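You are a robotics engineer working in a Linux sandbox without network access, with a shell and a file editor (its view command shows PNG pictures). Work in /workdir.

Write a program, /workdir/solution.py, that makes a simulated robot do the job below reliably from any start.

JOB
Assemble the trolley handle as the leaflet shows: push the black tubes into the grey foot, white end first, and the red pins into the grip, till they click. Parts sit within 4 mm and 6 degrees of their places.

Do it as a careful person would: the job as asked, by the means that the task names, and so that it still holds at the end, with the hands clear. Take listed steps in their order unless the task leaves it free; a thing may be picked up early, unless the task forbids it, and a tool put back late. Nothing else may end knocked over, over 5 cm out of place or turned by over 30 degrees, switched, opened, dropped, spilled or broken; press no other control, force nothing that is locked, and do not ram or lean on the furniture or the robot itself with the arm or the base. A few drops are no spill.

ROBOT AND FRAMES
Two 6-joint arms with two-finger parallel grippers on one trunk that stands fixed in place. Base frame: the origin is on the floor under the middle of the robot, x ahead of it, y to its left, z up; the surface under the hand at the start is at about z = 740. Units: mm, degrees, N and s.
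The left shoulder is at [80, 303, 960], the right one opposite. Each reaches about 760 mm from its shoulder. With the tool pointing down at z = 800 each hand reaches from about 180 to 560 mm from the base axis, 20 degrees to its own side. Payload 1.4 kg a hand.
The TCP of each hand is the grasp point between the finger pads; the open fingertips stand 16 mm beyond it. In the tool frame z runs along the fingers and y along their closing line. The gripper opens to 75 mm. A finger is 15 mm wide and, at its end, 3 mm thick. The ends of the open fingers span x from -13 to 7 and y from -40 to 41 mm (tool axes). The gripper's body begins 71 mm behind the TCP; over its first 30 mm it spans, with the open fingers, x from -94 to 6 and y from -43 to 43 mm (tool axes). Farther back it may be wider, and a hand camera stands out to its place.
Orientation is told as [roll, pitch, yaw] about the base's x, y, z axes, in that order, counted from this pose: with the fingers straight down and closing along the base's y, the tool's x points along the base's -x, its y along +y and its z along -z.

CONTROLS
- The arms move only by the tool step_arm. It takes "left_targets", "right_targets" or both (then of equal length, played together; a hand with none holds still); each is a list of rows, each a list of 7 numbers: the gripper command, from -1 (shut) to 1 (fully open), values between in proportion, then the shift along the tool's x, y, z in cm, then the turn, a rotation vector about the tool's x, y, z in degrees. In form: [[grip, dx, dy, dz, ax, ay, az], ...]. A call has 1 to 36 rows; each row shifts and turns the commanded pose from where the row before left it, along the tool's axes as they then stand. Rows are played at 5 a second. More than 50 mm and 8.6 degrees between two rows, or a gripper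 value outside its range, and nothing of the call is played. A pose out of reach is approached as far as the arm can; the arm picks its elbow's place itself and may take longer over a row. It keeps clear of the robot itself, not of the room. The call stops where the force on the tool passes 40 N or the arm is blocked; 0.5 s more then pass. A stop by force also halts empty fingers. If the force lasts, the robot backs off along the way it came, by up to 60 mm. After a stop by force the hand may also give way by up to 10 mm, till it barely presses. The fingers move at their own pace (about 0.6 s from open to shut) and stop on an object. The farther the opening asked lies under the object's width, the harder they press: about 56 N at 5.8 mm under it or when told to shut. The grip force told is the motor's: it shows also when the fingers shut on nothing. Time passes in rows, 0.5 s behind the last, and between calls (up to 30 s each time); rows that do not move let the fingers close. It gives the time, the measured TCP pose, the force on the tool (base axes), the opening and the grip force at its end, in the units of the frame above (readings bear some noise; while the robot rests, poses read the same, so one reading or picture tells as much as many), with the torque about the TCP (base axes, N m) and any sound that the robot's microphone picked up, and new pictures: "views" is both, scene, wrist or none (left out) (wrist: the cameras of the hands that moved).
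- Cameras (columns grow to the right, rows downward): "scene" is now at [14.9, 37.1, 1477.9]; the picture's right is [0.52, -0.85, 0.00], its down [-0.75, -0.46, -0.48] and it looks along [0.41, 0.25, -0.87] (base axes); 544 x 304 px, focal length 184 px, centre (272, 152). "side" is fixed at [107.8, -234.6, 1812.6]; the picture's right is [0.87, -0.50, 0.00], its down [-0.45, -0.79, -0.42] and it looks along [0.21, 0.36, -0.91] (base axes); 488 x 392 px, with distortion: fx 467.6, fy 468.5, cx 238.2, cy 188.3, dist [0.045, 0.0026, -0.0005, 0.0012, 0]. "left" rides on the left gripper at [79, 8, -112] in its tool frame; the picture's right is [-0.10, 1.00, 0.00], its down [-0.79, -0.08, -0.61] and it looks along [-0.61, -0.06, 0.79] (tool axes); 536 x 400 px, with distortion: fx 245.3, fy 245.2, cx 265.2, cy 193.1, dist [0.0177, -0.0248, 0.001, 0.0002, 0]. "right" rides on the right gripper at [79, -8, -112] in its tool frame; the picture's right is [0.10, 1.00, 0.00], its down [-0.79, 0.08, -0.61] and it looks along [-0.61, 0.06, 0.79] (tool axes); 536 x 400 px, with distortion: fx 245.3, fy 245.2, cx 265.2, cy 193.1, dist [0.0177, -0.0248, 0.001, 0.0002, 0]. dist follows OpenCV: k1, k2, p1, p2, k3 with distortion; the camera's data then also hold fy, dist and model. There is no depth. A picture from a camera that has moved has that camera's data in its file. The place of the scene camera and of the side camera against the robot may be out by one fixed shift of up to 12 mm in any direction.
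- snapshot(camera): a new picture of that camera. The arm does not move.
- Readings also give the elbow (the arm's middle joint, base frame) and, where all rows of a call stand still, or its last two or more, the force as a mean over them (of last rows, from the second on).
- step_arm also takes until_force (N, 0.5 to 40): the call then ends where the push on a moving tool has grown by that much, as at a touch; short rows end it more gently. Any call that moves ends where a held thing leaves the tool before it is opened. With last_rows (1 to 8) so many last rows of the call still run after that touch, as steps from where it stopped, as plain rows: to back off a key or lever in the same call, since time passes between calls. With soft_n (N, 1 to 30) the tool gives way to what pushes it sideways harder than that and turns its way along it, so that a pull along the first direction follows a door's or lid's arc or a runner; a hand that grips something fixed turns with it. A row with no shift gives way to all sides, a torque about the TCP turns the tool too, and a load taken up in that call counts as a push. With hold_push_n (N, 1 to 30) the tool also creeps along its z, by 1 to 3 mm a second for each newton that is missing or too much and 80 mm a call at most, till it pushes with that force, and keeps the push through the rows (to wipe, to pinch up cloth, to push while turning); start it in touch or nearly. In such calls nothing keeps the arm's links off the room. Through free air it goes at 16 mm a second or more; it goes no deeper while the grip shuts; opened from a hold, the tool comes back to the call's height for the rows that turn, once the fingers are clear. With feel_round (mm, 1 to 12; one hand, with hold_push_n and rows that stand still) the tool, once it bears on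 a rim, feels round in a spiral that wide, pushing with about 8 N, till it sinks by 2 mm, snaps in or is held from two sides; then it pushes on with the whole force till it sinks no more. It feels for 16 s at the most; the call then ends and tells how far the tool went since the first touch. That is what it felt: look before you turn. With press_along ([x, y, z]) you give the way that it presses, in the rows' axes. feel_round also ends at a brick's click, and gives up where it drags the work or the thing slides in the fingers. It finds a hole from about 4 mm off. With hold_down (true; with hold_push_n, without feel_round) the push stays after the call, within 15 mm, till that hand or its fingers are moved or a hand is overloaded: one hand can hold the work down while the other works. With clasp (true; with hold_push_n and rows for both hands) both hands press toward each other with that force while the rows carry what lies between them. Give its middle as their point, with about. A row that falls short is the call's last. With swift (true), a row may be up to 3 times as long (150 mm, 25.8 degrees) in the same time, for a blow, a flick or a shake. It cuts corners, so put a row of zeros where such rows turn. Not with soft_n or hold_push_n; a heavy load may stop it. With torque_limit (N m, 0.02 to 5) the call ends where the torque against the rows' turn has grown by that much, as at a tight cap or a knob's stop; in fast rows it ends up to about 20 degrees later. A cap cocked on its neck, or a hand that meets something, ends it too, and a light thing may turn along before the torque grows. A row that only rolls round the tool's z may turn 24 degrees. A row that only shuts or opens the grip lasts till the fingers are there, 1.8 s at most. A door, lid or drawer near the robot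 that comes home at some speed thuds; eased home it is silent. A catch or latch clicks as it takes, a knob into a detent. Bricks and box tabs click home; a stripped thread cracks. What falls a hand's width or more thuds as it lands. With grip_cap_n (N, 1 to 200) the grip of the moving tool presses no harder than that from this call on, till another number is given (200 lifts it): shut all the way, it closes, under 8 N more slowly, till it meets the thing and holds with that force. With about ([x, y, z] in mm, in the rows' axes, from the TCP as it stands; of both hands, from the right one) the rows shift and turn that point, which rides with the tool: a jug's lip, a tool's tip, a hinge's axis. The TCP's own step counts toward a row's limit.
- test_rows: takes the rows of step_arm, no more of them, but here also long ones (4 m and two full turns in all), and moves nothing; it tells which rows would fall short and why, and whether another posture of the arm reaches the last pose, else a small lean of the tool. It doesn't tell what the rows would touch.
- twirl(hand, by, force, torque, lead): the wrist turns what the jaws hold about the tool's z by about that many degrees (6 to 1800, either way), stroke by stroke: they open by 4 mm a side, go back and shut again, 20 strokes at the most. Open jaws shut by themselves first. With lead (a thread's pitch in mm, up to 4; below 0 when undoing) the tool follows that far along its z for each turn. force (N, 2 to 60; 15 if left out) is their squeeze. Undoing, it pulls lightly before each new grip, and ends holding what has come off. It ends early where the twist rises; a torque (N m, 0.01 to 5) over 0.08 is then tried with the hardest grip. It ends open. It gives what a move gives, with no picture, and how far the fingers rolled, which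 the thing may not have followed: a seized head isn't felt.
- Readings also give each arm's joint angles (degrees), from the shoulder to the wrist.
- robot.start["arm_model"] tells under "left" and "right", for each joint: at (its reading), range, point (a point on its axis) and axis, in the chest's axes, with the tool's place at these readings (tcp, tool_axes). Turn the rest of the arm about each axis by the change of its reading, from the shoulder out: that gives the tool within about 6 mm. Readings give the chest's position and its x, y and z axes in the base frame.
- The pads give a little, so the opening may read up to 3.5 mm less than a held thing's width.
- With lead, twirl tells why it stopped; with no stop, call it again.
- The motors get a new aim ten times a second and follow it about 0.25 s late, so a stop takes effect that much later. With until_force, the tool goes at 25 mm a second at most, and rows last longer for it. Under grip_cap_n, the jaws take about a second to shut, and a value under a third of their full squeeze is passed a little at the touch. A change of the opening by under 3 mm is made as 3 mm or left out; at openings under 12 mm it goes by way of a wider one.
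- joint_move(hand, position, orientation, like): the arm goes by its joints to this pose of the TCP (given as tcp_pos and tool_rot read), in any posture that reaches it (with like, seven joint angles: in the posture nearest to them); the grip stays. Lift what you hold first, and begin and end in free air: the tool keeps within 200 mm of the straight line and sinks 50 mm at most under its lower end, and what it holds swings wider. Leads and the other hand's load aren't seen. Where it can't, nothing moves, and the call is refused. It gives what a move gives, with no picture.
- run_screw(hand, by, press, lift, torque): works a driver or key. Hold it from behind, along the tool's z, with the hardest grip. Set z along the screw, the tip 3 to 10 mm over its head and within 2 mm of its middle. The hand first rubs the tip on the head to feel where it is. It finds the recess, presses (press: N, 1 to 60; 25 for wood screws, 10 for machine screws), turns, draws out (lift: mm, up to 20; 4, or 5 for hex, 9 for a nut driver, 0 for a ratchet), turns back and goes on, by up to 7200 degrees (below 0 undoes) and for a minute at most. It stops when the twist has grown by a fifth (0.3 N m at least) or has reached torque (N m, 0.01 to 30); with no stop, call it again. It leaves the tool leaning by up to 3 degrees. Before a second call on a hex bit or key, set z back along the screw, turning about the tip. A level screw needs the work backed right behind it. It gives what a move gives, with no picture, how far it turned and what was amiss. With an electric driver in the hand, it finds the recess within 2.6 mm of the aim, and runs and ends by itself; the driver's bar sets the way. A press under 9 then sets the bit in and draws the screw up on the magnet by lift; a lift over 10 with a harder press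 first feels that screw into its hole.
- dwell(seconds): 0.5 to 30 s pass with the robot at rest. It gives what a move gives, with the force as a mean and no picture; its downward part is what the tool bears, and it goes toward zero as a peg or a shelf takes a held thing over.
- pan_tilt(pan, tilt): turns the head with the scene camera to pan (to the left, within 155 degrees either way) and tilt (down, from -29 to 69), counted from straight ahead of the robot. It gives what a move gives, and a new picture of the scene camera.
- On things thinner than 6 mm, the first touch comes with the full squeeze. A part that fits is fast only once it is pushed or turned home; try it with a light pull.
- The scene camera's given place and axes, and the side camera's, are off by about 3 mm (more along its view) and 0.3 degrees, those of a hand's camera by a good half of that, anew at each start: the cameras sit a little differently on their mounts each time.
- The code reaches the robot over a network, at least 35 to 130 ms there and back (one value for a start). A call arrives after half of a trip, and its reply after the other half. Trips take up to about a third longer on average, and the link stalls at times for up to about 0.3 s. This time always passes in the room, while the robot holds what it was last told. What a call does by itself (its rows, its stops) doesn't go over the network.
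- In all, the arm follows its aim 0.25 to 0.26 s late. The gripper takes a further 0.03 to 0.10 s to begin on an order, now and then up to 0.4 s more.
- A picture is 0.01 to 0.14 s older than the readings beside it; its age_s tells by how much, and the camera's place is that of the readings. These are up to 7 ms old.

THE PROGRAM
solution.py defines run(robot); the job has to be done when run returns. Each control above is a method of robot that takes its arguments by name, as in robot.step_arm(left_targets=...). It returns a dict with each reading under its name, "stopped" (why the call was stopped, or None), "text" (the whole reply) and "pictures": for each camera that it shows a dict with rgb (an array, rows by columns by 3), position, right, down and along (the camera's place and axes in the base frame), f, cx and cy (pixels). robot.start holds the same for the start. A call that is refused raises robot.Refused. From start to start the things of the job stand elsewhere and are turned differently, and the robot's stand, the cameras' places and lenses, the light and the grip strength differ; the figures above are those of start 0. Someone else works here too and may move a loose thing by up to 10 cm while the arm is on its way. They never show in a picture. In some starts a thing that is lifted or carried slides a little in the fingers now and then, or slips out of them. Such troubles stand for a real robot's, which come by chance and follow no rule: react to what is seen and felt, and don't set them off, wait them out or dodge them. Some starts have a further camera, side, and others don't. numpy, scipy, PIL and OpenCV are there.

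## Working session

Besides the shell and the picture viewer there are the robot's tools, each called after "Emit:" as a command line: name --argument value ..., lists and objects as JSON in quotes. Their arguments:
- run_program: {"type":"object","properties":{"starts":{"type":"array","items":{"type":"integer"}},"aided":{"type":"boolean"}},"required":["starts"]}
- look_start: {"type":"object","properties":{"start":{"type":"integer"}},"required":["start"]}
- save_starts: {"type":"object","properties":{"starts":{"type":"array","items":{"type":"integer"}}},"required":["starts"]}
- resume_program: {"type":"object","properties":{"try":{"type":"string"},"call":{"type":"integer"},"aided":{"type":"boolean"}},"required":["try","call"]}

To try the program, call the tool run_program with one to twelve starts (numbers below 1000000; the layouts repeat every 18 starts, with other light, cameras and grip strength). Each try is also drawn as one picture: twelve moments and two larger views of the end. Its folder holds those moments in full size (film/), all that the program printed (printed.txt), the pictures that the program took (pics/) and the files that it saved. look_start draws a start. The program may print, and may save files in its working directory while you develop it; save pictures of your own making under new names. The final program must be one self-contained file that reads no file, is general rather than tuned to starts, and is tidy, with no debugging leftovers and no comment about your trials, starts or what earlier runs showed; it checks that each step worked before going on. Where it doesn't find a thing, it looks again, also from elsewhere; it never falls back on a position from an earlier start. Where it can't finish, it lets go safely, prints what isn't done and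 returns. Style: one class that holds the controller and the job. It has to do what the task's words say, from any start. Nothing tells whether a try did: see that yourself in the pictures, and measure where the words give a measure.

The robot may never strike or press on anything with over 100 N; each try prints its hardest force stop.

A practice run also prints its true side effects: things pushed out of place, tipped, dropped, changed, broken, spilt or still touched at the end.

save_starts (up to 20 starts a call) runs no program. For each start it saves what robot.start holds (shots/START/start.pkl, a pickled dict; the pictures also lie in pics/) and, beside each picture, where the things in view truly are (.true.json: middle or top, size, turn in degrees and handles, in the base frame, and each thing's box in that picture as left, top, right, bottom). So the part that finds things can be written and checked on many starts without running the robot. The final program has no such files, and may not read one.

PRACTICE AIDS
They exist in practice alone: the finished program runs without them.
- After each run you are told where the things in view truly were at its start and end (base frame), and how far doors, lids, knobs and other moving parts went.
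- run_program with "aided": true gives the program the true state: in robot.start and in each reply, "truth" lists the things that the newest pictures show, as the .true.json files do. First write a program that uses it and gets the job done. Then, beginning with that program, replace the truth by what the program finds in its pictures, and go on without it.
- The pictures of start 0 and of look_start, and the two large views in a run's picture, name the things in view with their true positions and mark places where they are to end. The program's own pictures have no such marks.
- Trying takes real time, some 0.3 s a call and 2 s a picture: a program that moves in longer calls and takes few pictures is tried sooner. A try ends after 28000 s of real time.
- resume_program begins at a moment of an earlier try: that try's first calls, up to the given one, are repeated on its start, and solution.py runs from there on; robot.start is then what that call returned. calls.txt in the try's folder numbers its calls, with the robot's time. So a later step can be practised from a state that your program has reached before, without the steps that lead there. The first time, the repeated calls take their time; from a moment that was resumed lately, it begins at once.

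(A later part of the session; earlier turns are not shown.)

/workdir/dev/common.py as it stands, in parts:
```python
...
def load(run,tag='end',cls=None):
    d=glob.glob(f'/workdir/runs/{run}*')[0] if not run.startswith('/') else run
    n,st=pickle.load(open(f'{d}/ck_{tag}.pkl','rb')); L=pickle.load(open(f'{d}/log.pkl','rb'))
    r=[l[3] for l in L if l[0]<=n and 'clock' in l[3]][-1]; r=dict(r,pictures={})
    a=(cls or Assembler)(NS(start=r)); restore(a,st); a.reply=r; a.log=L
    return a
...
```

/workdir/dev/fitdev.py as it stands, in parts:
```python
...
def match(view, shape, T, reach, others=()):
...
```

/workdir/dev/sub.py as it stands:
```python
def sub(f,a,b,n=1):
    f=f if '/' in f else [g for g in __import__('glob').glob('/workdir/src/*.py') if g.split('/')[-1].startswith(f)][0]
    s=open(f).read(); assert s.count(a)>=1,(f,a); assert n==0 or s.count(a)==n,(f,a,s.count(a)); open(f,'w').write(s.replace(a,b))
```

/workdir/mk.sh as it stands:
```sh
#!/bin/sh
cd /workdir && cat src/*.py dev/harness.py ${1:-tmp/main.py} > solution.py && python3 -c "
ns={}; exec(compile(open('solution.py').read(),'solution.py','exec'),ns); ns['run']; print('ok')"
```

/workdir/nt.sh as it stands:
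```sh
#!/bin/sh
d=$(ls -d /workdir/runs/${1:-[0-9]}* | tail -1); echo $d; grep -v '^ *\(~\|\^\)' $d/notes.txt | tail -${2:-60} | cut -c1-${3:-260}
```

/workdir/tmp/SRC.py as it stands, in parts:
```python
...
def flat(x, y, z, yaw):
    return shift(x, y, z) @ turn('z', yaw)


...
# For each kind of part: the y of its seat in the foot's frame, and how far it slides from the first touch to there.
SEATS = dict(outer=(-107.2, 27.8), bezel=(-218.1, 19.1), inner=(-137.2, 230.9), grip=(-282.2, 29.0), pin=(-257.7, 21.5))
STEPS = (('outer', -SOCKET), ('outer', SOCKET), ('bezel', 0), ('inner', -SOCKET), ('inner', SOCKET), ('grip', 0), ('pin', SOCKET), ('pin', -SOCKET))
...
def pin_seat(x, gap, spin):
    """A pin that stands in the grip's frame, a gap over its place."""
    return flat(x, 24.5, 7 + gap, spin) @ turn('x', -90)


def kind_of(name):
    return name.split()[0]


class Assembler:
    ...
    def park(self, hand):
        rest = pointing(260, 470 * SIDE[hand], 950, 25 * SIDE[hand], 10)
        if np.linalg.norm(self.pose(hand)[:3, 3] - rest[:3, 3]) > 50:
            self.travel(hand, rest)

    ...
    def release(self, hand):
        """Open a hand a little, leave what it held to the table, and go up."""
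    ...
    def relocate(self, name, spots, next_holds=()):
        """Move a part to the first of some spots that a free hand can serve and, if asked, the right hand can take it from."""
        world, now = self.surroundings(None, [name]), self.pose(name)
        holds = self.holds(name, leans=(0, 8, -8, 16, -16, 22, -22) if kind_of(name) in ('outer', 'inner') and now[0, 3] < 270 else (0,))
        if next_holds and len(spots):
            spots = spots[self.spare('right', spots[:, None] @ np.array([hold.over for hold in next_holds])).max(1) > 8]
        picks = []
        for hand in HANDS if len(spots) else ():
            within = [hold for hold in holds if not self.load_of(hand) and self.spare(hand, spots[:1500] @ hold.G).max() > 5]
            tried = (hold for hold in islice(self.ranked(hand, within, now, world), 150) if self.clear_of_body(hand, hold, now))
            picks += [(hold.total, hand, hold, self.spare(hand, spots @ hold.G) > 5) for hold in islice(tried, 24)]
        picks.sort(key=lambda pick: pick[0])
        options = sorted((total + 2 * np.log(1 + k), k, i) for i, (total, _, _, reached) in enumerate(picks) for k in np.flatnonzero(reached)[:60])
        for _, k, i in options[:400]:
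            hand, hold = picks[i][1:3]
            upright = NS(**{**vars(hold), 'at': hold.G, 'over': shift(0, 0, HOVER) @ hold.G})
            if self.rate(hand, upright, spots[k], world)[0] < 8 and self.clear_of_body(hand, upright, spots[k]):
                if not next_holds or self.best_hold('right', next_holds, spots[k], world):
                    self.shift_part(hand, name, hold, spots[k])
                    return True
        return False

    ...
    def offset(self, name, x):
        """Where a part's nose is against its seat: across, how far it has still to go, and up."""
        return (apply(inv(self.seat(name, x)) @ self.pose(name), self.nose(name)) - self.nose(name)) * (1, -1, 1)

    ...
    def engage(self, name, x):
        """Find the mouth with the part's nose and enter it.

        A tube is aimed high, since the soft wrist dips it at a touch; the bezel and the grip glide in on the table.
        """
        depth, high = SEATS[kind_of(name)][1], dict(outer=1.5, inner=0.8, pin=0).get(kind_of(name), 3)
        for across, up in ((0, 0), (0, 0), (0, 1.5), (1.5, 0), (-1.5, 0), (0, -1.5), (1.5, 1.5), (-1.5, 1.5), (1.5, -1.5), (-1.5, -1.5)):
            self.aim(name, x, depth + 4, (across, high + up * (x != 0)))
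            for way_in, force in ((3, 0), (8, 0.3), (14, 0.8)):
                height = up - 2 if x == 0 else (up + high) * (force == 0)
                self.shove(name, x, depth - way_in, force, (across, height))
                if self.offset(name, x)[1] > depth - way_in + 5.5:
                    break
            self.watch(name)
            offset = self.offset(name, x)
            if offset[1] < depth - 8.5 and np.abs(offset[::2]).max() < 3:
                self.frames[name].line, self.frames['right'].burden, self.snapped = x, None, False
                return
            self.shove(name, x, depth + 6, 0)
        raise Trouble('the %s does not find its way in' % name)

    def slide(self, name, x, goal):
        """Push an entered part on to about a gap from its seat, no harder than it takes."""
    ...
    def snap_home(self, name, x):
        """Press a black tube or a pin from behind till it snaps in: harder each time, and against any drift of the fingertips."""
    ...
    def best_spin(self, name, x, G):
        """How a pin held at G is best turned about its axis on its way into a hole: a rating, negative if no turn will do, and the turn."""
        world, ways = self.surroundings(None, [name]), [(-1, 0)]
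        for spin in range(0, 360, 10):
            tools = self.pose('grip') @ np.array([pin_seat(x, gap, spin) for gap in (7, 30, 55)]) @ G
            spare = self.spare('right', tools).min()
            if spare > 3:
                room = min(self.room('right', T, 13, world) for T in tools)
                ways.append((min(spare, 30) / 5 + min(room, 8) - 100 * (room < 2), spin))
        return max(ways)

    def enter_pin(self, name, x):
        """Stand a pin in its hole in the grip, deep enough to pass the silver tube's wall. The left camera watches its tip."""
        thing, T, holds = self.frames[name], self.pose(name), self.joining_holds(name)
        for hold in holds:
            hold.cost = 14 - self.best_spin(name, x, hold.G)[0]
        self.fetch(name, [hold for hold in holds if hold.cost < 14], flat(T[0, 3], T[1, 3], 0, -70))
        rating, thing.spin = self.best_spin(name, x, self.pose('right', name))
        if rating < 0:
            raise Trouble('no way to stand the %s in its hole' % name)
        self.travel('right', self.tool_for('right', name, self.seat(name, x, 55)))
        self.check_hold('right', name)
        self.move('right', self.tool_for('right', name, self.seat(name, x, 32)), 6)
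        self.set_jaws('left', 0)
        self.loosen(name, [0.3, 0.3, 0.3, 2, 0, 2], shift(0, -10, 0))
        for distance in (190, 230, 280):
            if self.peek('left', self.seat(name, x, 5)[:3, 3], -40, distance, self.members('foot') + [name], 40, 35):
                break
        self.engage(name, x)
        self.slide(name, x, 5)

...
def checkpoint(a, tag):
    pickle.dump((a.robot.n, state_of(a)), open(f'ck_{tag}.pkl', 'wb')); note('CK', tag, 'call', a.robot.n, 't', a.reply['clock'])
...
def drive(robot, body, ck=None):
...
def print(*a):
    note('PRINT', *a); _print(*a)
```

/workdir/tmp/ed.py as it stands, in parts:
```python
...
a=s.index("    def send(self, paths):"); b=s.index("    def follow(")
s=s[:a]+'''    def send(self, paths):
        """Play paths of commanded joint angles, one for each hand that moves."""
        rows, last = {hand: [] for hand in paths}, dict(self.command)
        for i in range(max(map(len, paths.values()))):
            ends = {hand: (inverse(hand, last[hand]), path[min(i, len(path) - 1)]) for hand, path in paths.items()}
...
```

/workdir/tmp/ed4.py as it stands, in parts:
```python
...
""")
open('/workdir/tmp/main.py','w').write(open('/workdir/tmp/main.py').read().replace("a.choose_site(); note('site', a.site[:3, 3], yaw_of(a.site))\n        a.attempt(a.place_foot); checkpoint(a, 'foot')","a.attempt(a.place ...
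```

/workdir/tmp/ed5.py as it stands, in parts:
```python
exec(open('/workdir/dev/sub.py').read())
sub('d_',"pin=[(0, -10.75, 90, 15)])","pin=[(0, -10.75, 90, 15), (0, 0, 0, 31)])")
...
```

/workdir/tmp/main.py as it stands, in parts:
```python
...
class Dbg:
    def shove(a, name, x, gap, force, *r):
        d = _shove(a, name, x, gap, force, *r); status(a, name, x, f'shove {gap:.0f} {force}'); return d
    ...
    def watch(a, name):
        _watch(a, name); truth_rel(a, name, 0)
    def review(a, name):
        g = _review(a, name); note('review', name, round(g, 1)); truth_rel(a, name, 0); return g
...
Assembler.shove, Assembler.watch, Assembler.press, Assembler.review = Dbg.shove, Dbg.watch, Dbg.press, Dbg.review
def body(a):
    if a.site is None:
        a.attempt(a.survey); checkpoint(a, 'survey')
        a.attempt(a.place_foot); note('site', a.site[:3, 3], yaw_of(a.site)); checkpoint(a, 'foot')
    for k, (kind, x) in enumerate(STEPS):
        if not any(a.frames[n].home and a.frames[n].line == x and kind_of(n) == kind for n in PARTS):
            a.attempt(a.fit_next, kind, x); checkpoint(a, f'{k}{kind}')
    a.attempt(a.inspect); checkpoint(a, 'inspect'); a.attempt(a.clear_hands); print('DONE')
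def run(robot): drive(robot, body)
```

```bash
cd /workdir && python3 - <<'E'
exec(open('/workdir/dev/sub.py').read())
sub('g_',"spots[:1500] @ hold.G","spots[::len(spots) // 1500 + 1] @ hold.G")
m=open('/workdir/tmp/main.py').read()
open('/workdir/tmp/x1.py','w').write(m[:m.index('def body')]+'''
def body(a):
    name,x='pin 1',65.0
    a.frames[name].line, a.frames['right'].burden, a.snapped = x, None, False
    for f in (2,4,6,8,11,14):
        a.shove(name,x,max(a.offset(name,x)[1]-4,5),f); a.watch(name)
        if a.offset(name,x)[1]<6.5: break
    a.release('right'); a.park('left'); checkpoint(a,'stood'); a.review(name)
    a.snap_home(name,x); a.review(name); checkpoint(a,'snapped')
def run(robot): drive(robot, body, '/workdir/tmp/ck_030_start5_662.pkl')
''')
E
./mk.sh tmp/x1.py; sed -n 660,664p runs/030_start5/calls.txt | cut -c1-150
```

```text
ok
660 998.0 s step_arm
661 1000.2 s step_arm
662 1001.0 s step_arm
663 1003.7 s step_arm
664 1004.5 s step_arm
```

Emit:
resume_program --try "030_start5" --call 662 --aided true

```text
start 5: the program ran to its end; ended at 1063 s after 36 calls; force stops 0; side effects: none; picture: runs/031_start5/film.png
truly, at the start (base frame, mm): handle foot middle [463.0, 338.0, 753.0], turned 18.0 degrees; guide bezel middle [390.0, 504.0, 753.0], turned 17.0 degrees; inner tube middle [242.0, -12.0, 747.0], turned 9.0 degrees; inner tube middle [359.0, -69.0, 747.0], turned 10.0 degrees; hand grip middle [443.0, -338.0, 753.0], turned 66.0 degrees; outer tube middle [242.0, 363.0, 749.0], turned 5.0 degrees; outer tube middle [324.0, 217.0, 749.0], turned -2.0 degrees; lock pin middle [476.0, -121.0, 748.0], turned 160.0 degrees; lock pin middle [377.0, 107.0, 748.0], turned -169.0 degrees; pin block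 middle [278.0, -265.0, 750.0], turned -90.0 degrees
truly, at the end (base frame, mm): handle foot middle [386.0, 313.0, 753.0], turned -2.0 degrees; guide bezel middle [377.0, 95.0, 753.0], turned -2.0 degrees; inner tube middle [315.0, 178.0, 753.0], turned -3.0 degrees; inner tube middle [445.0, 173.0, 753.0], turned -2.0 degrees; hand grip middle [374.0, 30.0, 753.0], turned -92.0 degrees; outer tube middle [317.0, 209.0, 753.0], turned -2.0 degrees; outer tube middle [447.0, 203.0, 753.0], turned -2.0 degrees; lock pin middle [603.0, -178.0, 748.0], turned -52.0 degrees; lock pin middle [440.0, 53.0, 759.0], turned -37.0 degrees; leaflet middle [726.0, 74.0, 873.0], turned -100.0 degrees; pin block middle [278.0, -265.0, 750.0], turned -90.0 degrees
```

```bash
cd /workdir; ./nt.sh 031_start5 60 210 | sed 's/yaw .* z \[/z [/; s/ \[740.0, 766.0\]//; s/ FL.* w / w /'
```

```text
/workdir/runs/031_start5
shove 10 2 [663] off [ 0.2 11.9 -1.2] rot [-0.6  0.1 -0.4] FR [-1.0, -0.6, 1.3] w 0.0 13.5
     true [  63. -258.   18.] z [755.0, 787.0] est [  65.3 -256.9   18.8] sd [0.4, 0.49, 0.71, 2.55, 0.62, 1.07]
shove 8 4 [665] off [ 0.5  7.9 -0.2] rot [-0.5  0.2 -0.2] FR [-1.2, -1.3, -0.4] w 0.0 13.5
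     true [  63. -258.   14.] z [752.0, 783.0] est [  65.2 -257.1   15. ] sd [0.42, 0.51, 0.72, 2.59, 0.64, 1.07]
shove 5 6 [667] off [-0.4  7.1  0.1] rot [-0.7  0.1  0.1] FR [1.4, 1.0, 0.5] w 0.0 13.5
     true [  63. -258.   13.] z [751.0, 782.0] est [  65.2 -257.2   14.1] sd [0.43, 0.53, 0.73, 2.63, 0.66, 1.07]
shove 5 8 [669] off [-0.1  6.8 -0.1] rot [-0.8  0.3  0. ] FR [1.1, 0.3, 0.9] w 0.0 13.5
     true [  63. -258.   13.] z [750.0, 782.0] est [  65.3 -257.2   13.8] sd [0.44, 0.55, 0.74, 2.67, 0.67, 1.07]
shove 5 11 [671] off [-0.3  6.9  0.6] rot [-0.4  0.1 -0.2] FR [4.5, 1.3, -2.8] w 0.0 13.5
     true [  63. -258.   12.] z [750.0, 781.0] est [  65.3 -257.6   13.5] sd [0.45, 0.57, 0.75, 2.71, 0.69, 1.07]
[672 1020s] release right
CK stood call 677 t 1030.1
review pin 1 4.3
     true [  63. -258.   12.] z [750.0, 781.0] est [  65.  -257.1   11.4] sd [0.3, 0.78, 0.26, 0.15, 0.3, 0.15]
[683 1042s] snap_home pin 1 65.0
press [693] 18 skew [ 0. -0.] stroke 4.3 tips [-3.2  0.7 -1.3] SNAP
review pin 1 -1.6
     true [  63. -258.    6.] z [744.0, 775.0] est [  64.9 -256.9    5.5] sd [0.2, 0.82, 0.19, 0.1, 0.1, 0.1]
CK snapped call 698 t 1063.0
cpu 5
CK end call 698 t 1063.0
```

```bash
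cd /workdir && python3 - <<'E'
exec(open('/workdir/dev/sub.py').read())
sub('d_',"flat(x, 24.5, 7 + gap, spin)","flat(x, 24.5, 6 + gap, spin)")
sub('d_',"pin=(-257.7, 21.5)","pin=(-257.7, 22.5)")
sub('h_',"""        depth, high = SEATS[kind_of(name)][1], dict(outer=1.5, inner=0.8, pin=0).get(kind_of(name), 3)
""","""        depth, high = SEATS[kind_of(name)][1], dict(outer=1.5, inner=0.8, pin=0).get(kind_of(name), 3)
        firm, least = (4, 5.5) if kind_of(name) == 'pin' else (0.8, 8.5)
""")
sub('h_',"((3, 0), (8, 0.3), (14, 0.8))","((3, 0), (8, 0.3), (14, firm))")
sub('h_',"offset[1] < depth - 8.5 and","offset[1] < depth - least and")
sub('h_',"for gap in (7, 30, 55)]) @ G","for gap in (8, 30, 55)]) @ G")
sub('h_',"self.slide(name, x, 5)","self.slide(name, x, 6)")
E
./mk.sh; cat > sm.sh <<'E'
#!/bin/sh
# summary of a run: checkpoints with call numbers, presses, troubles
for d in /workdir/runs/$1*; do echo "$(basename $d): $(grep -E '^CK|^PRINT|SNAP|^review' $d/notes.txt | sed -E 's/^CK (\S+) call ([0-9]+).*/\1@\2/; s/^PRINT (Trouble: )?(.*)/<\2>/; s/^press \[[0-9]+\] ([0-9]+).*/snap\1/; s/^review (\S\S)\S*( [12])? /r\1/' | cut -c1-150 | tr '\n' ' ')"; done
E
chmod +x sm.sh; ./sm.sh 030
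```

```text
ok
030_start3: survey@39 <the foot is not where it was> foot@74 snap23 0outer@146 snap23 1outer@237 rbe0.9 2bezel@305 rin0.7 3inner@380 rin0.7 4inner@453 rgr1.8 5grip@522 <the pin 1 does not find its way in> <the pin 1 does not find its way in> <the pin 1 does not find its way in> <cannot get the pin 1 into the right hand> <cannot get the pin 1 into the right hand> <cannot get the pin 1 into the right hand> <EXC Trouble('cannot get the pin 1 into the right hand') drive:1902 > body:1938 > attempt:1799 > fit_next:1818 > join:1770 > enter_pin:1750 > fetch:15 end@1065 
030_start4: survey@37 foot@143 snap27 0outer@238 snap18 1outer@341 rbe1.3 2bezel@403 rin1.5 3inner@462 rin1.1 4inner@527 rgr-0.8 5grip@590 <cannot get the pin 2 into the right hand> <cannot get the pin 2 into the right hand> <cannot get the pin 2 into the right hand> <cannot get the pin 2 into the right hand> <cannot get the pin 2 into the right hand> <cannot get the pin 2 into the right hand> <EXC Trouble('cannot get the pin 2 into the right hand') drive:1902 > body:1938 > attempt:1799 > fit_next:1818 > join:1770 > enter_pin:1750 > fetch:15 end@590 
030_start5: survey@39 foot@115 snap18 0outer@196 snap23 1outer@279 rbe0.1 2bezel@378 rin0.3 3inner@456 rin0.6 4inner@538 rgr-0.5 5grip@609 <the pin 1 does not find its way in> <no free way for the right hand> <no free way for the right hand> <no free way for the right hand> <no free way for the right hand> <no free way for the right hand> <EXC Trouble('no free way for the right hand') drive:1902 > body:1938 > attempt:1798 > recover:1808 > let_go:1422 > lay_down:1401 > travel:1176> end@785 
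030_start6: survey@39 foot@78 snap18 0outer@154 snap18 1outer@309 rbe0.7 2bezel@391 rin1.1 3inner@454 rin0.8 4inner@514 rgr1.3 5grip@565 <the pin 2 does not find its way in> <no free way for the right hand> <no free way for the right hand> <no free way for the right hand> <no free way for the right hand> <no free way for the right hand> <EXC Trouble('no free way for the right hand') drive:1902 > body:1938 > attempt:1798 > recover:1808 > let_go:1422 > lay_down:1401 > travel:1176> end@770 
```

```bash
cd /workdir && ./mk.sh && free -m | head -2 && df -h /workdir | tail -1
```

```text
ok
               total        used        free      shared  buff/cache   available
Mem:            3984         359        3569          13         286        3624
/dev/vda        252G  3.4G   78G   5% /
```

Emit:
run_program --starts '[0,1,2,4,8,9]' --aided true

```text
start 0: the program ran to its end; ended at 739 s after 480 calls; force stops 0; side effects: none; picture: runs/032_start0/film.png
truly, at the start (base frame, mm): handle foot middle [447.0, 342.0, 753.0], turned -30.0 degrees; guide bezel middle [420.0, 470.0, 753.0], turned -15.0 degrees; inner tube middle [224.0, -28.0, 747.0], turned 4.0 degrees; inner tube middle [300.0, -51.0, 747.0], turned -4.0 degrees; hand grip middle [427.0, 50.0, 753.0], turned 79.0 degrees; outer tube middle [232.0, 252.0, 749.0], turned -1.0 degrees; outer tube middle [289.0, 264.0, 749.0], turned 4.0 degrees; lock pin middle [417.0, -194.0, 748.0], turned -60.0 degrees; lock pin middle [506.0, -32.0, 748.0], turned -4.0 degrees; pin block middle [278.0, -315.0, 750.0], turned -90.0 degrees
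truly, at the end (base frame, mm): handle foot middle [420.0, 222.0, 753.0], turned 5.0 degrees; guide bezel middle [439.0, 5.0, 753.0], turned 5.0 degrees; inner tube middle [224.0, -28.0, 747.0], turned 4.0 degrees; inner tube middle [367.0, 79.0, 753.0], turned 5.0 degrees; hand grip middle [467.0, -400.0, 753.0], turned -85.0 degrees; outer tube middle [494.0, 120.0, 753.0], turned 5.0 degrees; outer tube middle [365.0, 109.0, 753.0], turned 5.0 degrees; lock pin middle [297.0, -387.0, 746.0], turned 41.0 degrees; lock pin middle [477.0, -350.0, 746.0], turned -17.0 degrees; pin block middle [278.0, -315.0, 750.0], turned -90.0 degrees
Trouble: out of reach
Trouble: out of reach
Trouble: out of reach
Trouble: out of reach
Trouble: out of reach
Trouble: out of reach
Trouble: out of reach
EXC Trouble('out of reach') drive:1908 > body:1944 > attempt:1805 > fit_next:1824 > join:1776 > enter:1732 > fetch:1546 > grasp:1318 > move:1111 > follow:1098 > send:1056 > step:1076

start 1: the program ran to its end; ended at 1116 s after 743 calls; force stops 0; side effects: none; picture: runs/032_start1/film.png
truly, at the start (base frame, mm): handle foot middle [491.0, 398.0, 753.0], turned -16.0 degrees; guide bezel middle [458.0, 533.0, 753.0], turned -6.0 degrees; inner tube middle [297.0, -14.0, 747.0], turned 9.0 degrees; inner tube middle [354.0, -50.0, 747.0], turned 0.0 degrees; hand grip middle [476.0, 44.0, 753.0], turned -93.0 degrees; outer tube middle [288.0, 354.0, 749.0], turned 8.0 degrees; outer tube middle [354.0, 338.0, 749.0], turned 3.0 degrees; lock pin middle [531.0, -208.0, 748.0], turned -173.0 degrees; lock pin middle [412.0, -120.0, 748.0], turned 177.0 degrees; pin block middle [328.0, -265.0, 750.0], turned -90.0 degrees
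truly, at the end (base frame, mm): handle foot middle [444.0, 309.0, 753.0], turned -7.0 degrees; guide bezel middle [416.0, 92.0, 753.0], turned -7.0 degrees; inner tube middle [491.0, 165.0, 753.0], turned -7.0 degrees; inner tube middle [363.0, 181.0, 753.0], turned -7.0 degrees; hand grip middle [409.0, 28.0, 753.0], turned -97.0 degrees; outer tube middle [366.0, 211.0, 753.0], turned -7.0 degrees; outer tube middle [495.0, 194.0, 753.0], turned -7.0 degrees; lock pin middle [477.0, 45.0, 759.0], turned -59.0 degrees; lock pin middle [348.0, 61.0, 760.0], turned 144.0 degrees; pin block middle [328.0, -265.0, 750.0], turned -90.0 degrees
DONE

start 2: the program ran to its end; ended at 1116 s after 691 calls; force stops 0; side effects: none; picture: runs/032_start2/film.png
truly, at the start (base frame, mm): handle foot middle [543.0, 220.0, 753.0], turned 22.0 degrees; guide bezel middle [651.0, 332.0, 753.0], turned 16.0 degrees; inner tube middle [343.0, -202.0, 747.0], turned 4.0 degrees; inner tube middle [511.0, -90.0, 747.0], turned -2.0 degrees; hand grip middle [594.0, -425.0, 753.0], turned 122.0 degrees; outer tube middle [320.0, 194.0, 749.0], turned -2.0 degrees; outer tube middle [409.0, 244.0, 749.0], turned 2.0 degrees; lock pin middle [571.0, -194.0, 748.0], turned -114.0 degrees; lock pin middle [452.0, -325.0, 748.0], turned 159.0 degrees; pin block middle [378.0, -415.0, 750.0], turned -90.0 degrees
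truly, at the end (base frame, mm): handle foot middle [456.0, 224.0, 753.0], turned 2.0 degrees; guide bezel middle [464.0, 5.0, 753.0], turned 2.0 degrees; inner tube middle [396.0, 85.0, 753.0], turned 2.0 degrees; inner tube middle [526.0, 89.0, 753.0], turned 2.0 degrees; hand grip middle [466.0, -59.0, 753.0], turned -88.0 degrees; outer tube middle [394.0, 115.0, 753.0], turned 2.0 degrees; outer tube middle [524.0, 119.0, 753.0], turned 2.0 degrees; lock pin middle [530.0, -31.0, 759.0], turned -106.0 degrees; lock pin middle [400.0, -36.0, 759.0], turned 164.0 degrees; pin block middle [378.0, -415.0, 750.0], turned -90.0 degrees
Trouble: out of reach
DONE

start 4: the program ran to its end; ended at 1283 s after 790 calls; force stops 0; side effects: none; picture: runs/032_start4/film.png
truly, at the start (base frame, mm): handle foot middle [569.0, 263.0, 753.0], turned 0.0 degrees; guide bezel middle [467.0, 373.0, 753.0], turned 35.0 degrees; inner tube middle [311.0, -28.0, 747.0], turned 2.0 degrees; inner tube middle [474.0, -84.0, 747.0], turned -3.0 degrees; hand grip middle [586.0, -345.0, 753.0], turned -2.0 degrees; outer tube middle [323.0, 251.0, 749.0], turned 6.0 degrees; outer tube middle [405.0, 179.0, 749.0], turned -8.0 degrees; lock pin middle [451.0, -367.0, 748.0], turned -13.0 degrees; lock pin middle [599.0, -72.0, 748.0], turned -10.0 degrees; pin block middle [378.0, -315.0, 750.0], turned -90.0 degrees
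truly, at the end (base frame, mm): handle foot middle [445.0, 275.0, 753.0], turned 0.0 degrees; guide bezel middle [445.0, 56.0, 753.0], turned 0.0 degrees; inner tube middle [380.0, 138.0, 753.0], turned 0.0 degrees; inner tube middle [510.0, 138.0, 753.0], turned 0.0 degrees; hand grip middle [446.0, -8.0, 753.0], turned -90.0 degrees; outer tube middle [380.0, 168.0, 753.0], turned 0.0 degrees; outer tube middle [510.0, 168.0, 753.0], turned 0.0 degrees; lock pin middle [381.0, 17.0, 760.0], turned -38.0 degrees; lock pin middle [511.0, 18.0, 761.0], turned -92.0 degrees; pin block middle [378.0, -315.0, 750.0], turned -90.0 degrees
DONE

start 8: the program ran to its end; ended at 1030 s after 675 calls; force stops 1, the hardest at 40 N; side effects: none; picture: runs/032_start8/film.png
truly, at the start (base frame, mm): handle foot middle [500.0, 203.0, 753.0], turned 32.0 degrees; guide bezel middle [606.0, 382.0, 753.0], turned 13.0 degrees; inner tube middle [290.0, -64.0, 747.0], turned 12.0 degrees; inner tube middle [382.0, -191.0, 747.0], turned 0.0 degrees; hand grip middle [502.0, -282.0, 753.0], turned 133.0 degrees; outer tube middle [278.0, 215.0, 749.0], turned -4.0 degrees; outer tube middle [361.0, 193.0, 749.0], turned 0.0 degrees; lock pin middle [271.0, -433.0, 748.0], turned -8.0 degrees; lock pin middle [502.0, -115.0, 748.0], turned -35.0 degrees; pin block middle [328.0, -365.0, 750.0], turned -90.0 degrees
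truly, at the end (base frame, mm): handle foot middle [448.0, 294.0, 753.0], turned -9.0 degrees; guide bezel middle [415.0, 78.0, 753.0], turned -9.0 degrees; inner tube middle [363.0, 168.0, 753.0], turned -9.0 degrees; inner tube middle [492.0, 148.0, 753.0], turned -8.0 degrees; hand grip middle [406.0, 14.0, 753.0], turned -99.0 degrees; outer tube middle [368.0, 197.0, 753.0], turned -9.0 degrees; outer tube middle [496.0, 178.0, 753.0], turned -9.0 degrees; lock pin middle [346.0, 49.0, 760.0], turned -78.0 degrees; lock pin middle [474.0, 29.0, 759.0], turned -47.0 degrees; pin block middle [328.0, -365.0, 750.0], turned -90.0 degrees
Trouble: stopped in row 7 (right hand): the force on the tool passed its limit at 40 N (the readings are from after the stop); the commanded pose is now the measured one
DONE

start 9: the program ran to its end; ended at 1274 s after 791 calls; force stops 0; side effects: none; picture: runs/032_start9/film.png
truly, at the start (base frame, mm): handle foot middle [593.0, 332.0, 753.0], turned 38.0 degrees; guide bezel middle [473.0, 443.0, 753.0], turned -1.0 degrees; inner tube middle [345.0, -126.0, 747.0], turned 3.0 degrees; inner tube middle [425.0, -87.0, 747.0], turned -10.0 degrees; hand grip middle [612.0, -419.0, 753.0], turned 121.0 degrees; outer tube middle [326.0, 248.0, 749.0], turned -7.0 degrees; outer tube middle [453.0, 272.0, 749.0], turned 7.0 degrees; lock pin middle [620.0, -133.0, 748.0], turned -75.0 degrees; lock pin middle [497.0, -97.0, 748.0], turned -121.0 degrees; pin block middle [378.0, -315.0, 750.0], turned -90.0 degrees
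truly, at the end (base frame, mm): handle foot middle [467.0, 257.0, 753.0], turned -6.0 degrees; guide bezel middle [446.0, 41.0, 753.0], turned -6.0 degrees; inner tube middle [389.0, 127.0, 753.0], turned -6.0 degrees; inner tube middle [518.0, 114.0, 753.0], turned -6.0 degrees; hand grip middle [439.0, -24.0, 753.0], turned -95.0 degrees; outer tube middle [392.0, 157.0, 753.0], turned -6.0 degrees; outer tube middle [521.0, 144.0, 753.0], turned -6.0 degrees; lock pin middle [506.0, -5.0, 759.0], turned -53.0 degrees; lock pin middle [377.0, 7.0, 759.0], turned -123.0 degrees; pin block middle [378.0, -315.0, 750.0], turned -90.0 degrees
Trouble: stopped in row 6 (right hand): the held thing left the tool; the commanded pose is now the measured one
Trouble: stopped in row 6 (right hand): the held thing left the tool; the commanded pose is now the measured one
DONE
```

View /workdir/runs/032_start1/film.png

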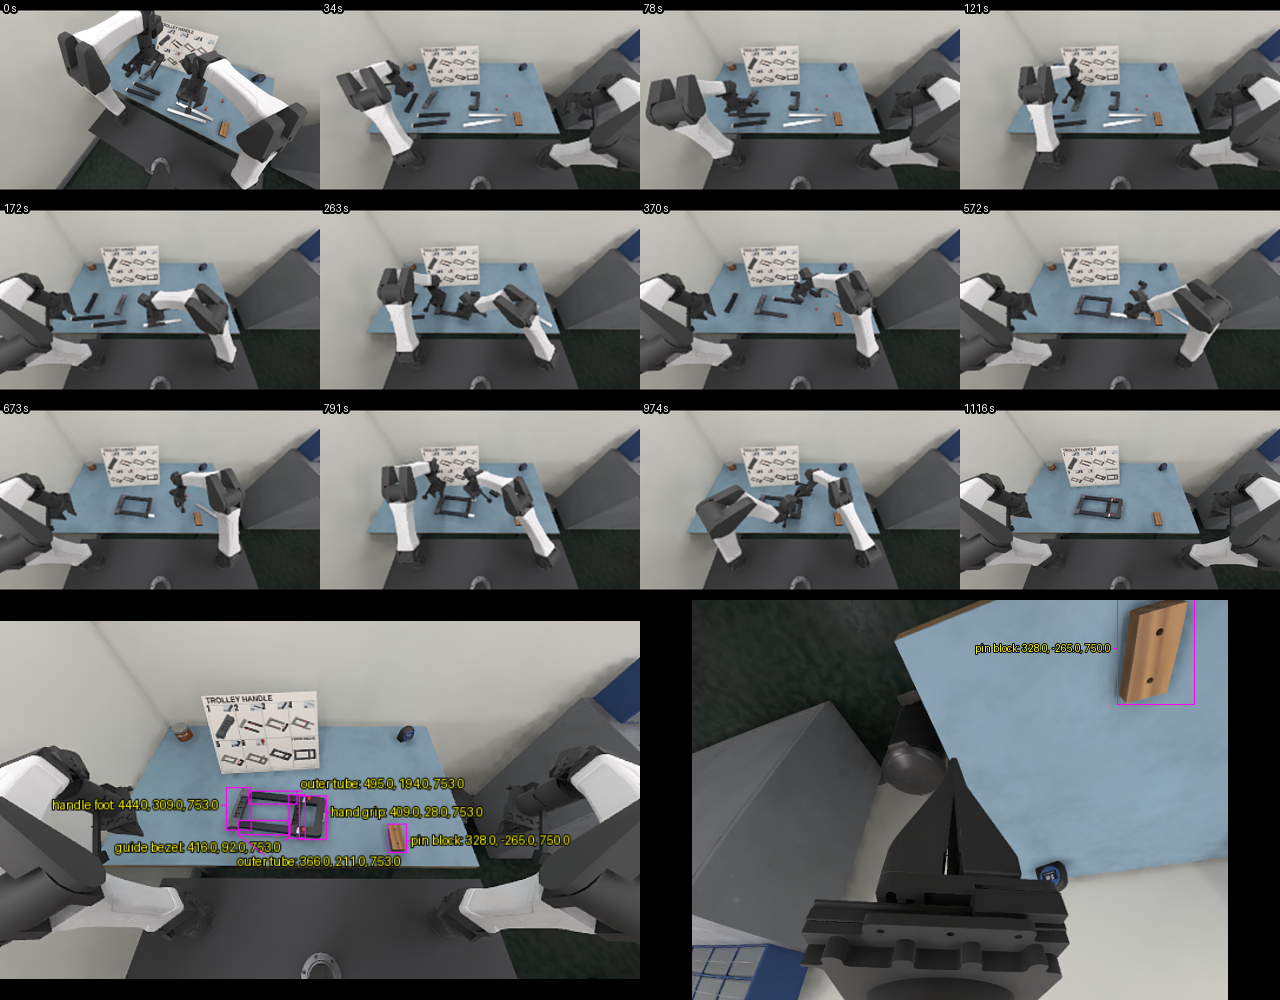

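```bash
cd /workdir; ./sm.sh 032 | sed 's/; the commanded pose[^>]*//g'; cat > dev/calls.py <<'E'
import pickle,sys,glob,re
# usage: calls.py run from to [hand] [thing]
L=pickle.load(open(glob.glob(f'/workdir/runs/{sys.argv[1]}*')[0]+'/log.pkl','rb')); lo,hi=int(sys.argv[2]),int(sys.argv[3]); h=sys.argv[4] if len(sys.argv)>4 else 'right'
for n,name,kw,r in L:
    if lo<=n<=hi:
        x=[l[:230] for l in r['text'].split('\n') if not re.match(r'(left|right|chest|head|clock)[_ :]',l)]
        if 'clock' not in r: print(n,name,x); continue
        t=[(t['centre'],t['yaw'],t.get('tilt')) for t in r.get('truth',[]) if len(sys.argv)>5 and sys.argv[5] in t['name']]
        print(n,name[:4],len(kw.get(h+'_targets',[])),'P'*bool(r['pictures']),r[h+'_tcp_pos'],r[h+'_tool_rot'],'w',r[h+'_gripper_width'],'F',r[h+'_ft_force'],*t,*x)
E
grep -n "out of reach" -B3 runs/032_start0/notes.txt | cut -c1-120 | head -24
```

```text
032_start0: survey@39 foot@60 snap18 0outer@145 <out of reach> snap23 1outer@257 rbe1.4 2bezel@350 rin1.2 3inner@435 <out of reach> <out of reach> <out of reach> <out of reach> <out of reach> <out of reach> <EXC Trouble('out of reach') drive:1908 > body:1944 > attempt:1805 > fit_next:1824 > join:1776 > enter:1732 > fetch:1546 > grasp:1318 > move:1111 > fo end@480 
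032_start1: survey@39 foot@79 snap18 0outer@211 snap18 1outer@317 rbe1.9 2bezel@383 rin0.8 3inner@446 rin1.0 4inner@529 rgr-0.5 5grip@593 snap18 6pin@689 snap18 7pin@729 rbe-0.0 rgr-0.8 rpi0.1 rpi0.1 inspect@741 <DONE> end@743 
032_start2: survey@39 foot@80 snap18 0outer@135 snap23 1outer@248 rbe1.3 2bezel@323 rin0.6 3inner@413 <out of reach> rin0.6 4inner@496 rgr-0.7 5grip@558 snap18 6pin@631 snap18 7pin@677 rbe0.4 rgr-1.3 rpi1.7 rpi-0.4 inspect@689 <DONE> end@691 
032_start4: survey@37 foot@141 snap23 0outer@226 snap23 1outer@331 rbe1.7 2bezel@411 rin1.3 3inner@470 rin0.7 4inner@530 rgr-0.9 5grip@597 snap18 6pin@701 snap18 7pin@776 rbe0.4 rgr-1.3 rpi-0.5 rpi0.2 inspect@788 <DONE> end@790 
032_start8: survey@39 foot@80 snap23 0outer@150 snap18 1outer@251 rbe1.0 2bezel@318 rin0.6 3inner@378 rin0.5 4inner@443 rgr-0.5 5grip@532 snap18 6pin@594 <stopped in row 7 (right hand): the force on the tool passed its limit at 40 N (the readings are from after the stop)> end@675 
032_start9: survey@37 foot@78 snap18 0outer@158 snap18 1outer@243 rbe1.8 2bezel@343 rin1.7 3inner@409 <stopped in row 6 (right hand): the held thing left the tool> rin1.0 4inner@508 rgr0.2 5grip@583 <stopped in row 6 (right hand): the held thing left the tool> snap18 6pin@721 snap18 7pin@777 rbe-0.0 rgr-0.1 rpi-2.4 rpi-0.8 inspect@789 <DONE> end@791 
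36-[170 282s] release right
37-[174 288s] fetch outer 2
38-[175 288s] grasp right outer 2
39:PRINT Trouble: out of reach
--
134-[435 703s] join inner 2 65.0
135-[435 703s] fetch inner 2
136-[438 707s] grasp right inner 2
137:PRINT Trouble: out of reach
--
141-[444 714s] join inner 2 65.0
142-[444 714s] fetch inner 2
143-[445 714s] grasp right inner 2
144:PRINT Trouble: out of reach
--
148-[451 718s] join inner 2 65.0
149-[451 718s] fetch inner 2
150-[452 718s] grasp right inner 2
151:PRINT Trouble: out of reach
--
155-[458 723s] join inner 2 65.0
156-[458 723s] fetch inner 2
157-[459 723s] grasp right inner 2
158:PRINT Trouble: out of reach
```

```bash
cd /workdir && python3 dev/calls.py 032_start0 435 443; python3 dev/calls.py 032_start0 179 181;  grep -n "out of reach" -B4 -A2 runs/032_start2/notes.txt | cut -c1-150; grep "stopped" -B7 -A3 runs/032_start8/notes.txt | cut -c1-170; grep "stopped" -B3 -A3 runs/032_start9/notes.txt | cut -c1-150
```

```text
435 step 1 P [379.0, -27.3, 820.0] [0.3, 0.9, 43.3] w 34.5 F [-0.9, -1.6, 0.9]
436 test_rows ['every row is in reach']
437 test_rows ['every row is in reach']
438 step 0  [379.1, -27.2, 820.0] [0.3, 0.9, 43.3] w 34.5 F [-1.4, -1.3, 0.4]
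439 test_rows ['every row is in reach']
440 test_rows ['every row is in reach']
441 step 15  [225.1, -54.3, 818.0] [3.2, -37.2, 89.7] w 74.7 F [1.0, 1.3, 0.2]
442 step 1 P [225.1, -54.4, 818.0] [3.2, -37.2, 89.7] w 74.7 F [1.2, 0.9, -1.7]
443 step 7  [223.8, -55.2, 814.8] [3.7, -37.2, 89.6] w 42.6 F [-0.4, 0.1, 0.2]
179 step 1 P [229.6, 154.1, 822.4] [2.9, -37.9, 85.2] w 74.7 F [0.1, -1.1, 1.6]
180 step 6  [228.7, 155.9, 819.6] [2.9, -37.9, 85.6] w 47.7 F [0.6, 0.2, 1.1]
181 join 0  [229.0, 156.1, 820.3] [2.8, -38.1, 85.6] w 47.7 F [1.5, 1.3, -1.0]
135-[482 778s] push_home inner 1 65.0
136-shove 0 4 [483] off [10.  -2.8  8.8] rot [ 0.9 -2.3  0.1] FR [-4.3, -3.3, 0.5] FL [-4.4, 1.1, 16.2] w 35.3 20.6
137-shove -5 7 [484] off [ 3.9  0.2 -5. ] rot [ 0.3 -0.5 -0.2] FR [-3.7, -4.1, 2.6] FL [0.8, 0.1, 16.4] w 35.3 20.6
138-[484 783s] release right
139:PRINT Trouble: out of reach
140-[487 787s] recover
141-[487 787s] release right
shove 20 0 [621] off [-0.3 20.5 -0.2] rot [-0.   0.1  0. ] FR [0.0, -0.2, 0.3] FL [0.0, -0.3, -1.1] w 0.0 13.2
shove 14 0.3 [622] off [-0.2 16.1 -0.3] rot [-0.2  0.   0.3] FR [-1.9, -1.2, 0.6] FL [0.2, -0.5, -0.7] w 0.0 13.2
shove 8 4 [623] off [-0.3 10.3 -0. ] rot [-0.  -0.2  0.2] FR [-1.2, 0.3, 0.6] FL [0.7, 0.6, -0.4] w 0.0 13.2
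     true [ -62.4 -257.9   16. ] yaw -78.0 -9.0 z [753.0, 785.0] [740.0, 766.0] est [ -65.  -257.2   16.1] sd [0.33, 0.38, 1.61, 2.35, 0.54, 0.93]
[624 954s] slide pin 1 -65.0 6
[624 954s] release right
[629 966s] snap_home pin 1 -65.0
PRINT Trouble: stopped in row 7 (right hand): the force on the tool passed its limit at 40 N (the readings are from after the stop); the commanded pose is now the measure
[643 986s] recover
[643 986s] release right
[645 990s] set_command right
[430 691s] release right
[434 696s] fetch inner 2
[434 696s] grasp right inner 2
PRINT Trouble: stopped in row 6 (right hand): the held thing left the tool; the commanded pose is now the measured one
[442 707s] recover
[442 707s] release right
[444 711s] set_command right
--
[585 944s] grasp right pin 2
[604 972s] release right
[608 978s] grasp right pin 2
PRINT Trouble: stopped in row 6 (right hand): the held thing left the tool; the commanded pose is now the measured one
[619 994s] recover
[619 994s] release right
[621 998s] set_command right
```

```bash
cd /workdir && python3 - <<'E'
import pickle
for run,n in (('032_start0',443),('032_start0',180),('032_start2',487),('032_start8',643),('032_start9',442)):
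    L=pickle.load(open(f'/workdir/runs/{run}/log.pkl','rb'))
    r=[l for l in L if l[0]==n][0]; print(run,n,[l for l in r[3]['text'].split('\n') if 'reach' in l or 'stop' in l or 'heard' in l], r[3]['right_joint angles'])
E
python3 dev/calls.py 032_start8 636 643 right "lock pin" | cut -c1-260; python3 dev/calls.py 032_start9 438 443 right "inner" | cut -c1-220;  python3 dev/calls.py 032_start9 615 620 right "pin" | cut -c1-220; sed -n 118,137p runs/032_start2/notes.txt | cut -c1-170; python3 dev/calls.py 032_start2 480 488 right inner | cut -c1-200
```

```text
032_start0 443 ["right hand out of reach, approached as far as the arm can: row 2 (row 2: the arm would meet the robot's body; short by 8.0 mm and 0.0 degrees)"] [45.9, 5.2, 0.0, 145.1, 3.5, 62.4, -38.4]
032_start0 180 ["right hand out of reach, approached as far as the arm can: row 2 (row 2: the arm would meet the robot's body; short by 9.0 mm and 0.0 degrees)"] [66.1, 34.8, 0.0, 102.3, 7.4, 75.4, -15.8]
032_start2 487 ["right hand out of reach, approached as far as the arm can: row 1 (row 1: the arm can't take that pose from this posture; short by 4.0 mm and 1.0 degrees)"] [27.6, 78.6, 0.0, 24.5, 63.3, 69.7, -65.7]
032_start8 643 ['heard: snap', 'stops so far: 1, the hardest at 40 N', 'stopped in row 7 (right hand): the force on the tool passed its limit at 40 N (the readings are from after the stop); the commanded pose is now the measured one'] [47.6, 55.0, 0.0, 66.3, 56.8, 87.3, 40.7]
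032_start9 442 ['stopped in row 6 (right hand): the held thing left the tool; the commanded pose is now the measured one'] [-24.5, 32.5, 0.0, 107.2, 36.0, 55.8, -77.5]
636 step 3  [338.2, 55.9, 810.6] [3.0, 0.4, 6.9] w 0.0 F [1.8, 1.6, 0.2] ([346.0, 49.0, 769.0], -78.0, 2) ([474.0, 29.0, 759.0], -47.0, 0)
637 step 2  [337.9, 57.0, 813.0] [3.2, 0.3, 6.8] w 0.0 F [0.1, 0.2, -1.5] ([346.0, 49.0, 769.0], -78.0, 2) ([474.0, 29.0, 759.0], -47.0, 0)
638 step 2  [340.7, 58.6, 816.7] [3.8, -0.5, 6.7] w 0.0 F [0.3, -0.4, -1.1] ([346.0, 49.0, 769.0], -78.0, 2) ([474.0, 29.0, 759.0], -47.0, 0)
639 step 2  [340.5, 57.5, 817.3] [3.5, -0.3, 7.1] w 0.0 F [1.6, 0.1, -0.2] ([346.0, 49.0, 769.0], -78.0, 2) ([474.0, 29.0, 759.0], -47.0, 0)
640 step 2  [339.2, 58.1, 814.2] [3.5, -0.2, 7.2] w 0.0 F [-0.2, -0.4, 1.0] ([346.0, 49.0, 769.0], -78.0, 2) ([474.0, 29.0, 759.0], -47.0, 0)
641 step 1 P [339.1, 58.1, 814.2] [3.5, -0.2, 7.2] w 0.0 F [0.4, 0.0, 1.0] ([346.0, 49.0, 769.0], -78.0, 2) ([474.0, 29.0, 759.0], -47.0, 0)
642 step 5  [338.4, 59.0, 804.6] [3.6, -0.4, 7.2] w 0.0 F [1.1, 0.6, 1.6] ([346.0, 49.0, 769.0], -78.0, 1) ([474.0, 29.0, 759.0], -47.0, 0)
643 step 14  [337.6, 57.8, 796.0] [3.3, 0.3, 7.0] w 0.0 F [0.4, 0.4, 0.2] ([346.0, 49.0, 760.0], -78.0, 0) ([474.0, 29.0, 759.0], -47.0, 0) heard: snap stops so far: 1, the hardest at 40 N stopped in row 7 (right hand): the force on the tool passed its limit a
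438 step 7  [422.7, -402.7, 768.3] [3.8, -34.3, 53.0] w 42.8 F [-0.2, 0.6, 0.7] ([388.0, 127.0, 753.0], -5.0, 90) ([420.0, -411.0, 747.0], -35.0, 90)
439 step 1 P [422.6, -402.7, 768.3] [3.8, -34.3, 53.0] w 42.8 F [0.2, -0.1, 1.0] ([388.0, 127.0, 753.0], -5.0, 90) ([420.0, -411.0, 747.0], -35.0, 90)
440 step 5  [422.3, -402.2, 750.6] [3.8, -34.3, 53.0] w 42.8 F [0.3, 0.8, 0.3] ([388.0, 127.0, 753.0], -5.0, 90) ([420.0, -411.0, 747.0], -35.0, 90)
441 step 2  [422.8, -402.5, 750.3] [3.6, -34.3, 53.0] w 20.4 F [0.0, -0.2, 1.6] ([388.0, 127.0, 753.0], -5.0, 90) ([420.0, -411.0, 747.0], -35.0, 90)
442 step 7  [424.7, -402.5, 799.0] [3.4, -34.3, 53.3] w 0.0 F [0.8, -0.9, -1.8] ([388.0, 127.0, 753.0], -5.0, 90) ([418.0, -410.0, 747.0], -36.0, 90) stopped in row 6 (right hand): the held thing left the tool; the comma
443 step 3  [424.6, -402.5, 798.9] [3.4, -34.3, 53.3] w 0.0 F [-0.1, -0.5, -0.6] ([388.0, 127.0, 753.0], -5.0, 90) ([418.0, -410.0, 747.0], -36.0, 90)
615 step 2  [489.3, -177.6, 750.6] [-3.4, -31.8, 15.3] w 37.1 F [-3.1, -1.1, 2.8] ([504.0, -173.0, 746.0], 81.0, 77) ([341.0, -399.0, 746.0], -30.0, 77) ([378.0, -315.0, 750.0], -90.0, 0)
616 step 2  [491.9, -176.9, 752.2] [-3.4, -32.3, 15.3] w 37.1 F [-1.7, 0.7, 0.8] ([504.0, -173.0, 746.0], 81.0, 77) ([341.0, -399.0, 746.0], -30.0, 77) ([378.0, -315.0, 750.0], -90.0, 0)
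617 step 2  [491.6, -177.0, 750.5] [-3.6, -32.2, 15.7] w 37.1 F [-3.4, -1.1, 3.7] ([504.0, -173.0, 746.0], 81.0, 77) ([341.0, -399.0, 746.0], -30.0, 77) ([378.0, -315.0, 750.0], -90.0, 0)
618 step 2  [491.6, -176.8, 750.5] [-3.4, -32.2, 15.6] w 13.3 F [-1.2, -0.6, 1.0] ([504.0, -174.0, 746.0], 82.0, 77) ([341.0, -399.0, 746.0], -30.0, 77) ([378.0, -315.0, 750.0], -90.0, 0)
619 step 7  [507.0, -172.1, 800.6] [-3.5, -33.3, 15.9] w 0.0 F [-0.1, 0.1, -1.9] ([529.0, -167.0, 746.0], 79.0, 77) ([341.0, -399.0, 746.0], -30.0, 77) ([378.0, -315.0, 750.0], -90.0, 0) stopped in row 6 (right hand): th
620 step 3  [506.9, -172.4, 800.3] [-3.5, -33.2, 15.9] w 0.0 F [0.5, -0.2, 0.0] ([529.0, -167.0, 746.0], 79.0, 77) ([341.0, -399.0, 746.0], -30.0, 77) ([378.0, -315.0, 750.0], -90.0, 0)
[447 713s] grasp left foot
[456 727s] engage inner 1 65.0
     true [  64.4 -381.8    7. ] yaw 6.0 6.0 z [753.0, 767.0] [740.0, 766.0] est [  64.6 -385.2    7. ] sd [0.77, 2.5, 0.72, 0.43, 0.5, 0.21]
     true [  64.8 -368.8    0. ] yaw 6.0 6.0 z [746.0, 760.0] [740.0, 766.0] est [  65.5 -372.8    0.3] sd [0.7, 2.28, 0.67, 0.4, 0.5, 0.2]
shove 228 0 [461] off [  2.  227.1   1. ] rot [-0.1 -0.   0. ] FR [-4.0, -1.5, -0.9] FL [-2.4, 1.0, 16.9] w 35.3 20.2
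shove 223 0.3 [462] off [  2.8 221.1   0.5] rot [ 0.  -0.2 -0.1] FR [3.5, 1.8, 0.9] FL [-1.8, 1.3, 17.6] w 35.3 20.2
shove 217 0.8 [463] off [  1.9 215.2   0.3] rot [ 0.3 -0.2 -0.2] FR [-5.0, -1.6, -0.4] FL [-3.3, 0.8, 17.9] w 35.3 20.2
     true [  64.  -347.6   -1. ] yaw 6.0 6.0 z [745.0, 760.0] [740.0, 766.0] est [  65.3 -352.     0. ] sd [0.67, 2.15, 0.66, 0.48, 0.54, 0.21]
[464 740s] slide inner 1 65.0 181.491223792644
shove 181 1.5 [465] off [  5.2 178.1   1.4] rot [ 0.5 -1.   0.1] FR [-3.8, -1.8, -1.2] FL [-5.2, 1.1, 17.4] w 35.3 20.2
[465 744s] release right
[468 749s] grasp right inner 1
[478 761s] slide inner 1 65.0 8
shove 134 1.5 [479] off [ -0.9 133.9  -0.7] rot [0.  0.4 0.3] FR [-3.7, -1.0, 0.7] FL [0.8, -0.3, 16.2] w 35.3 20.6
shove 89 1.5 [480] off [ 0.4 89.9 -1.1] rot [-0.2 -0.3  0.1] FR [3.1, 2.0, 0.8] FL [-1.2, -0.4, 17.9] w 35.3 20.6
shove 45 1.5 [481] off [ 1.2 44.  -0.7] rot [-0.2 -0.2 -0. ] FR [-1.9, -0.8, 0.3] FL [-2.1, 1.1, 16.1] w 35.3 20.6
shove 8 1.5 [482] off [5.9 7.7 0.9] rot [ 0.1 -1.3  0. ] FR [0.9, -0.1, 1.8] FL [1.1, -0.7, 17.3] w 35.3 20.6
[482 778s] push_home inner 1 65.0
shove 0 4 [483] off [10.  -2.8  8.8] rot [ 0.9 -2.3  0.1] FR [-4.3, -3.3, 0.5] FL [-4.4, 1.1, 16.2] w 35.3 20.6
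shove -5 7 [484] off [ 3.9  0.2 -5. ] rot [ 0.3 -0.5 -0.2] FR [-3.7, -4.1, 2.6] FL [0.8, 0.1, 16.4] w 35.3 20.6
480 step 19  [558.8, -112.9, 769.3] [-3.3, -22.0, 96.4] w 20.6 F [3.1, 2.0, 0.8] ([408.0, 78.0, 753.0], 6.0, 90) ([546.0, 6.0, 753.0], 6.0, 90)
481 step 19  [553.4, -66.8, 770.4] [-2.9, -22.4, 96.2] w 20.6 F [-1.9, -0.8, 0.3] ([408.0, 78.0, 753.0], 6.0, 90) ([541.0, 50.0, 753.0], 6.0, 90)
482 step 15  [552.8, -29.7, 772.0] [-3.9, -22.9, 96.6] w 20.6 F [0.9, -0.1, 1.8] ([408.0, 78.0, 753.0], 6.0, 90) ([537.0, 84.0, 753.0], 6.0, 90)
483 step 9  [555.9, -17.6, 775.8] [-5.0, -23.8, 97.2] w 20.6 F [-4.3, -3.3, 0.5] ([408.0, 78.0, 753.0], 6.0, 90) ([537.0, 92.0, 753.0], 6.0, 90)
484 step 9  [549.7, -19.8, 766.3] [-3.1, -23.1, 96.2] w 20.6 F [-3.7, -4.1, 2.6] ([407.0, 78.0, 753.0], 6.0, 90) ([536.0, 92.0, 753.0], 6.0, 90)
485 step 3  [555.5, -17.8, 772.0] [-4.6, -23.7, 96.7] w 20.6 F [-8.7, -5.0, 5.8] ([407.0, 78.0, 753.0], 6.0, 90) ([536.0, 92.0, 753.0], 6.0, 90)
486 step 2  [556.7, -18.1, 773.3] [-4.8, -23.8, 96.8] w 34.6 F [-0.7, 0.3, -0.3] ([407.0, 78.0, 753.0], 6.0, 90) ([536.0, 92.0, 753.0], 6.0, 90)
487 step 9  [556.6, -18.1, 773.3] [-4.8, -23.8, 96.8] w 34.6 F [0.3, 0.7, 0.4] ([407.0, 78.0, 753.0], 6.0, 90) ([536.0, 92.0, 753.0], 6.0, 90)
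488 step 3  [556.5, -18.2, 773.3] [-4.7, -23.8, 96.7] w 34.6 F [-0.8, 0.2, 0.3] ([407.0, 78.0, 753.0], 6.0, 90) ([536.0, 92.0, 753.0], 6.0, 90)
```

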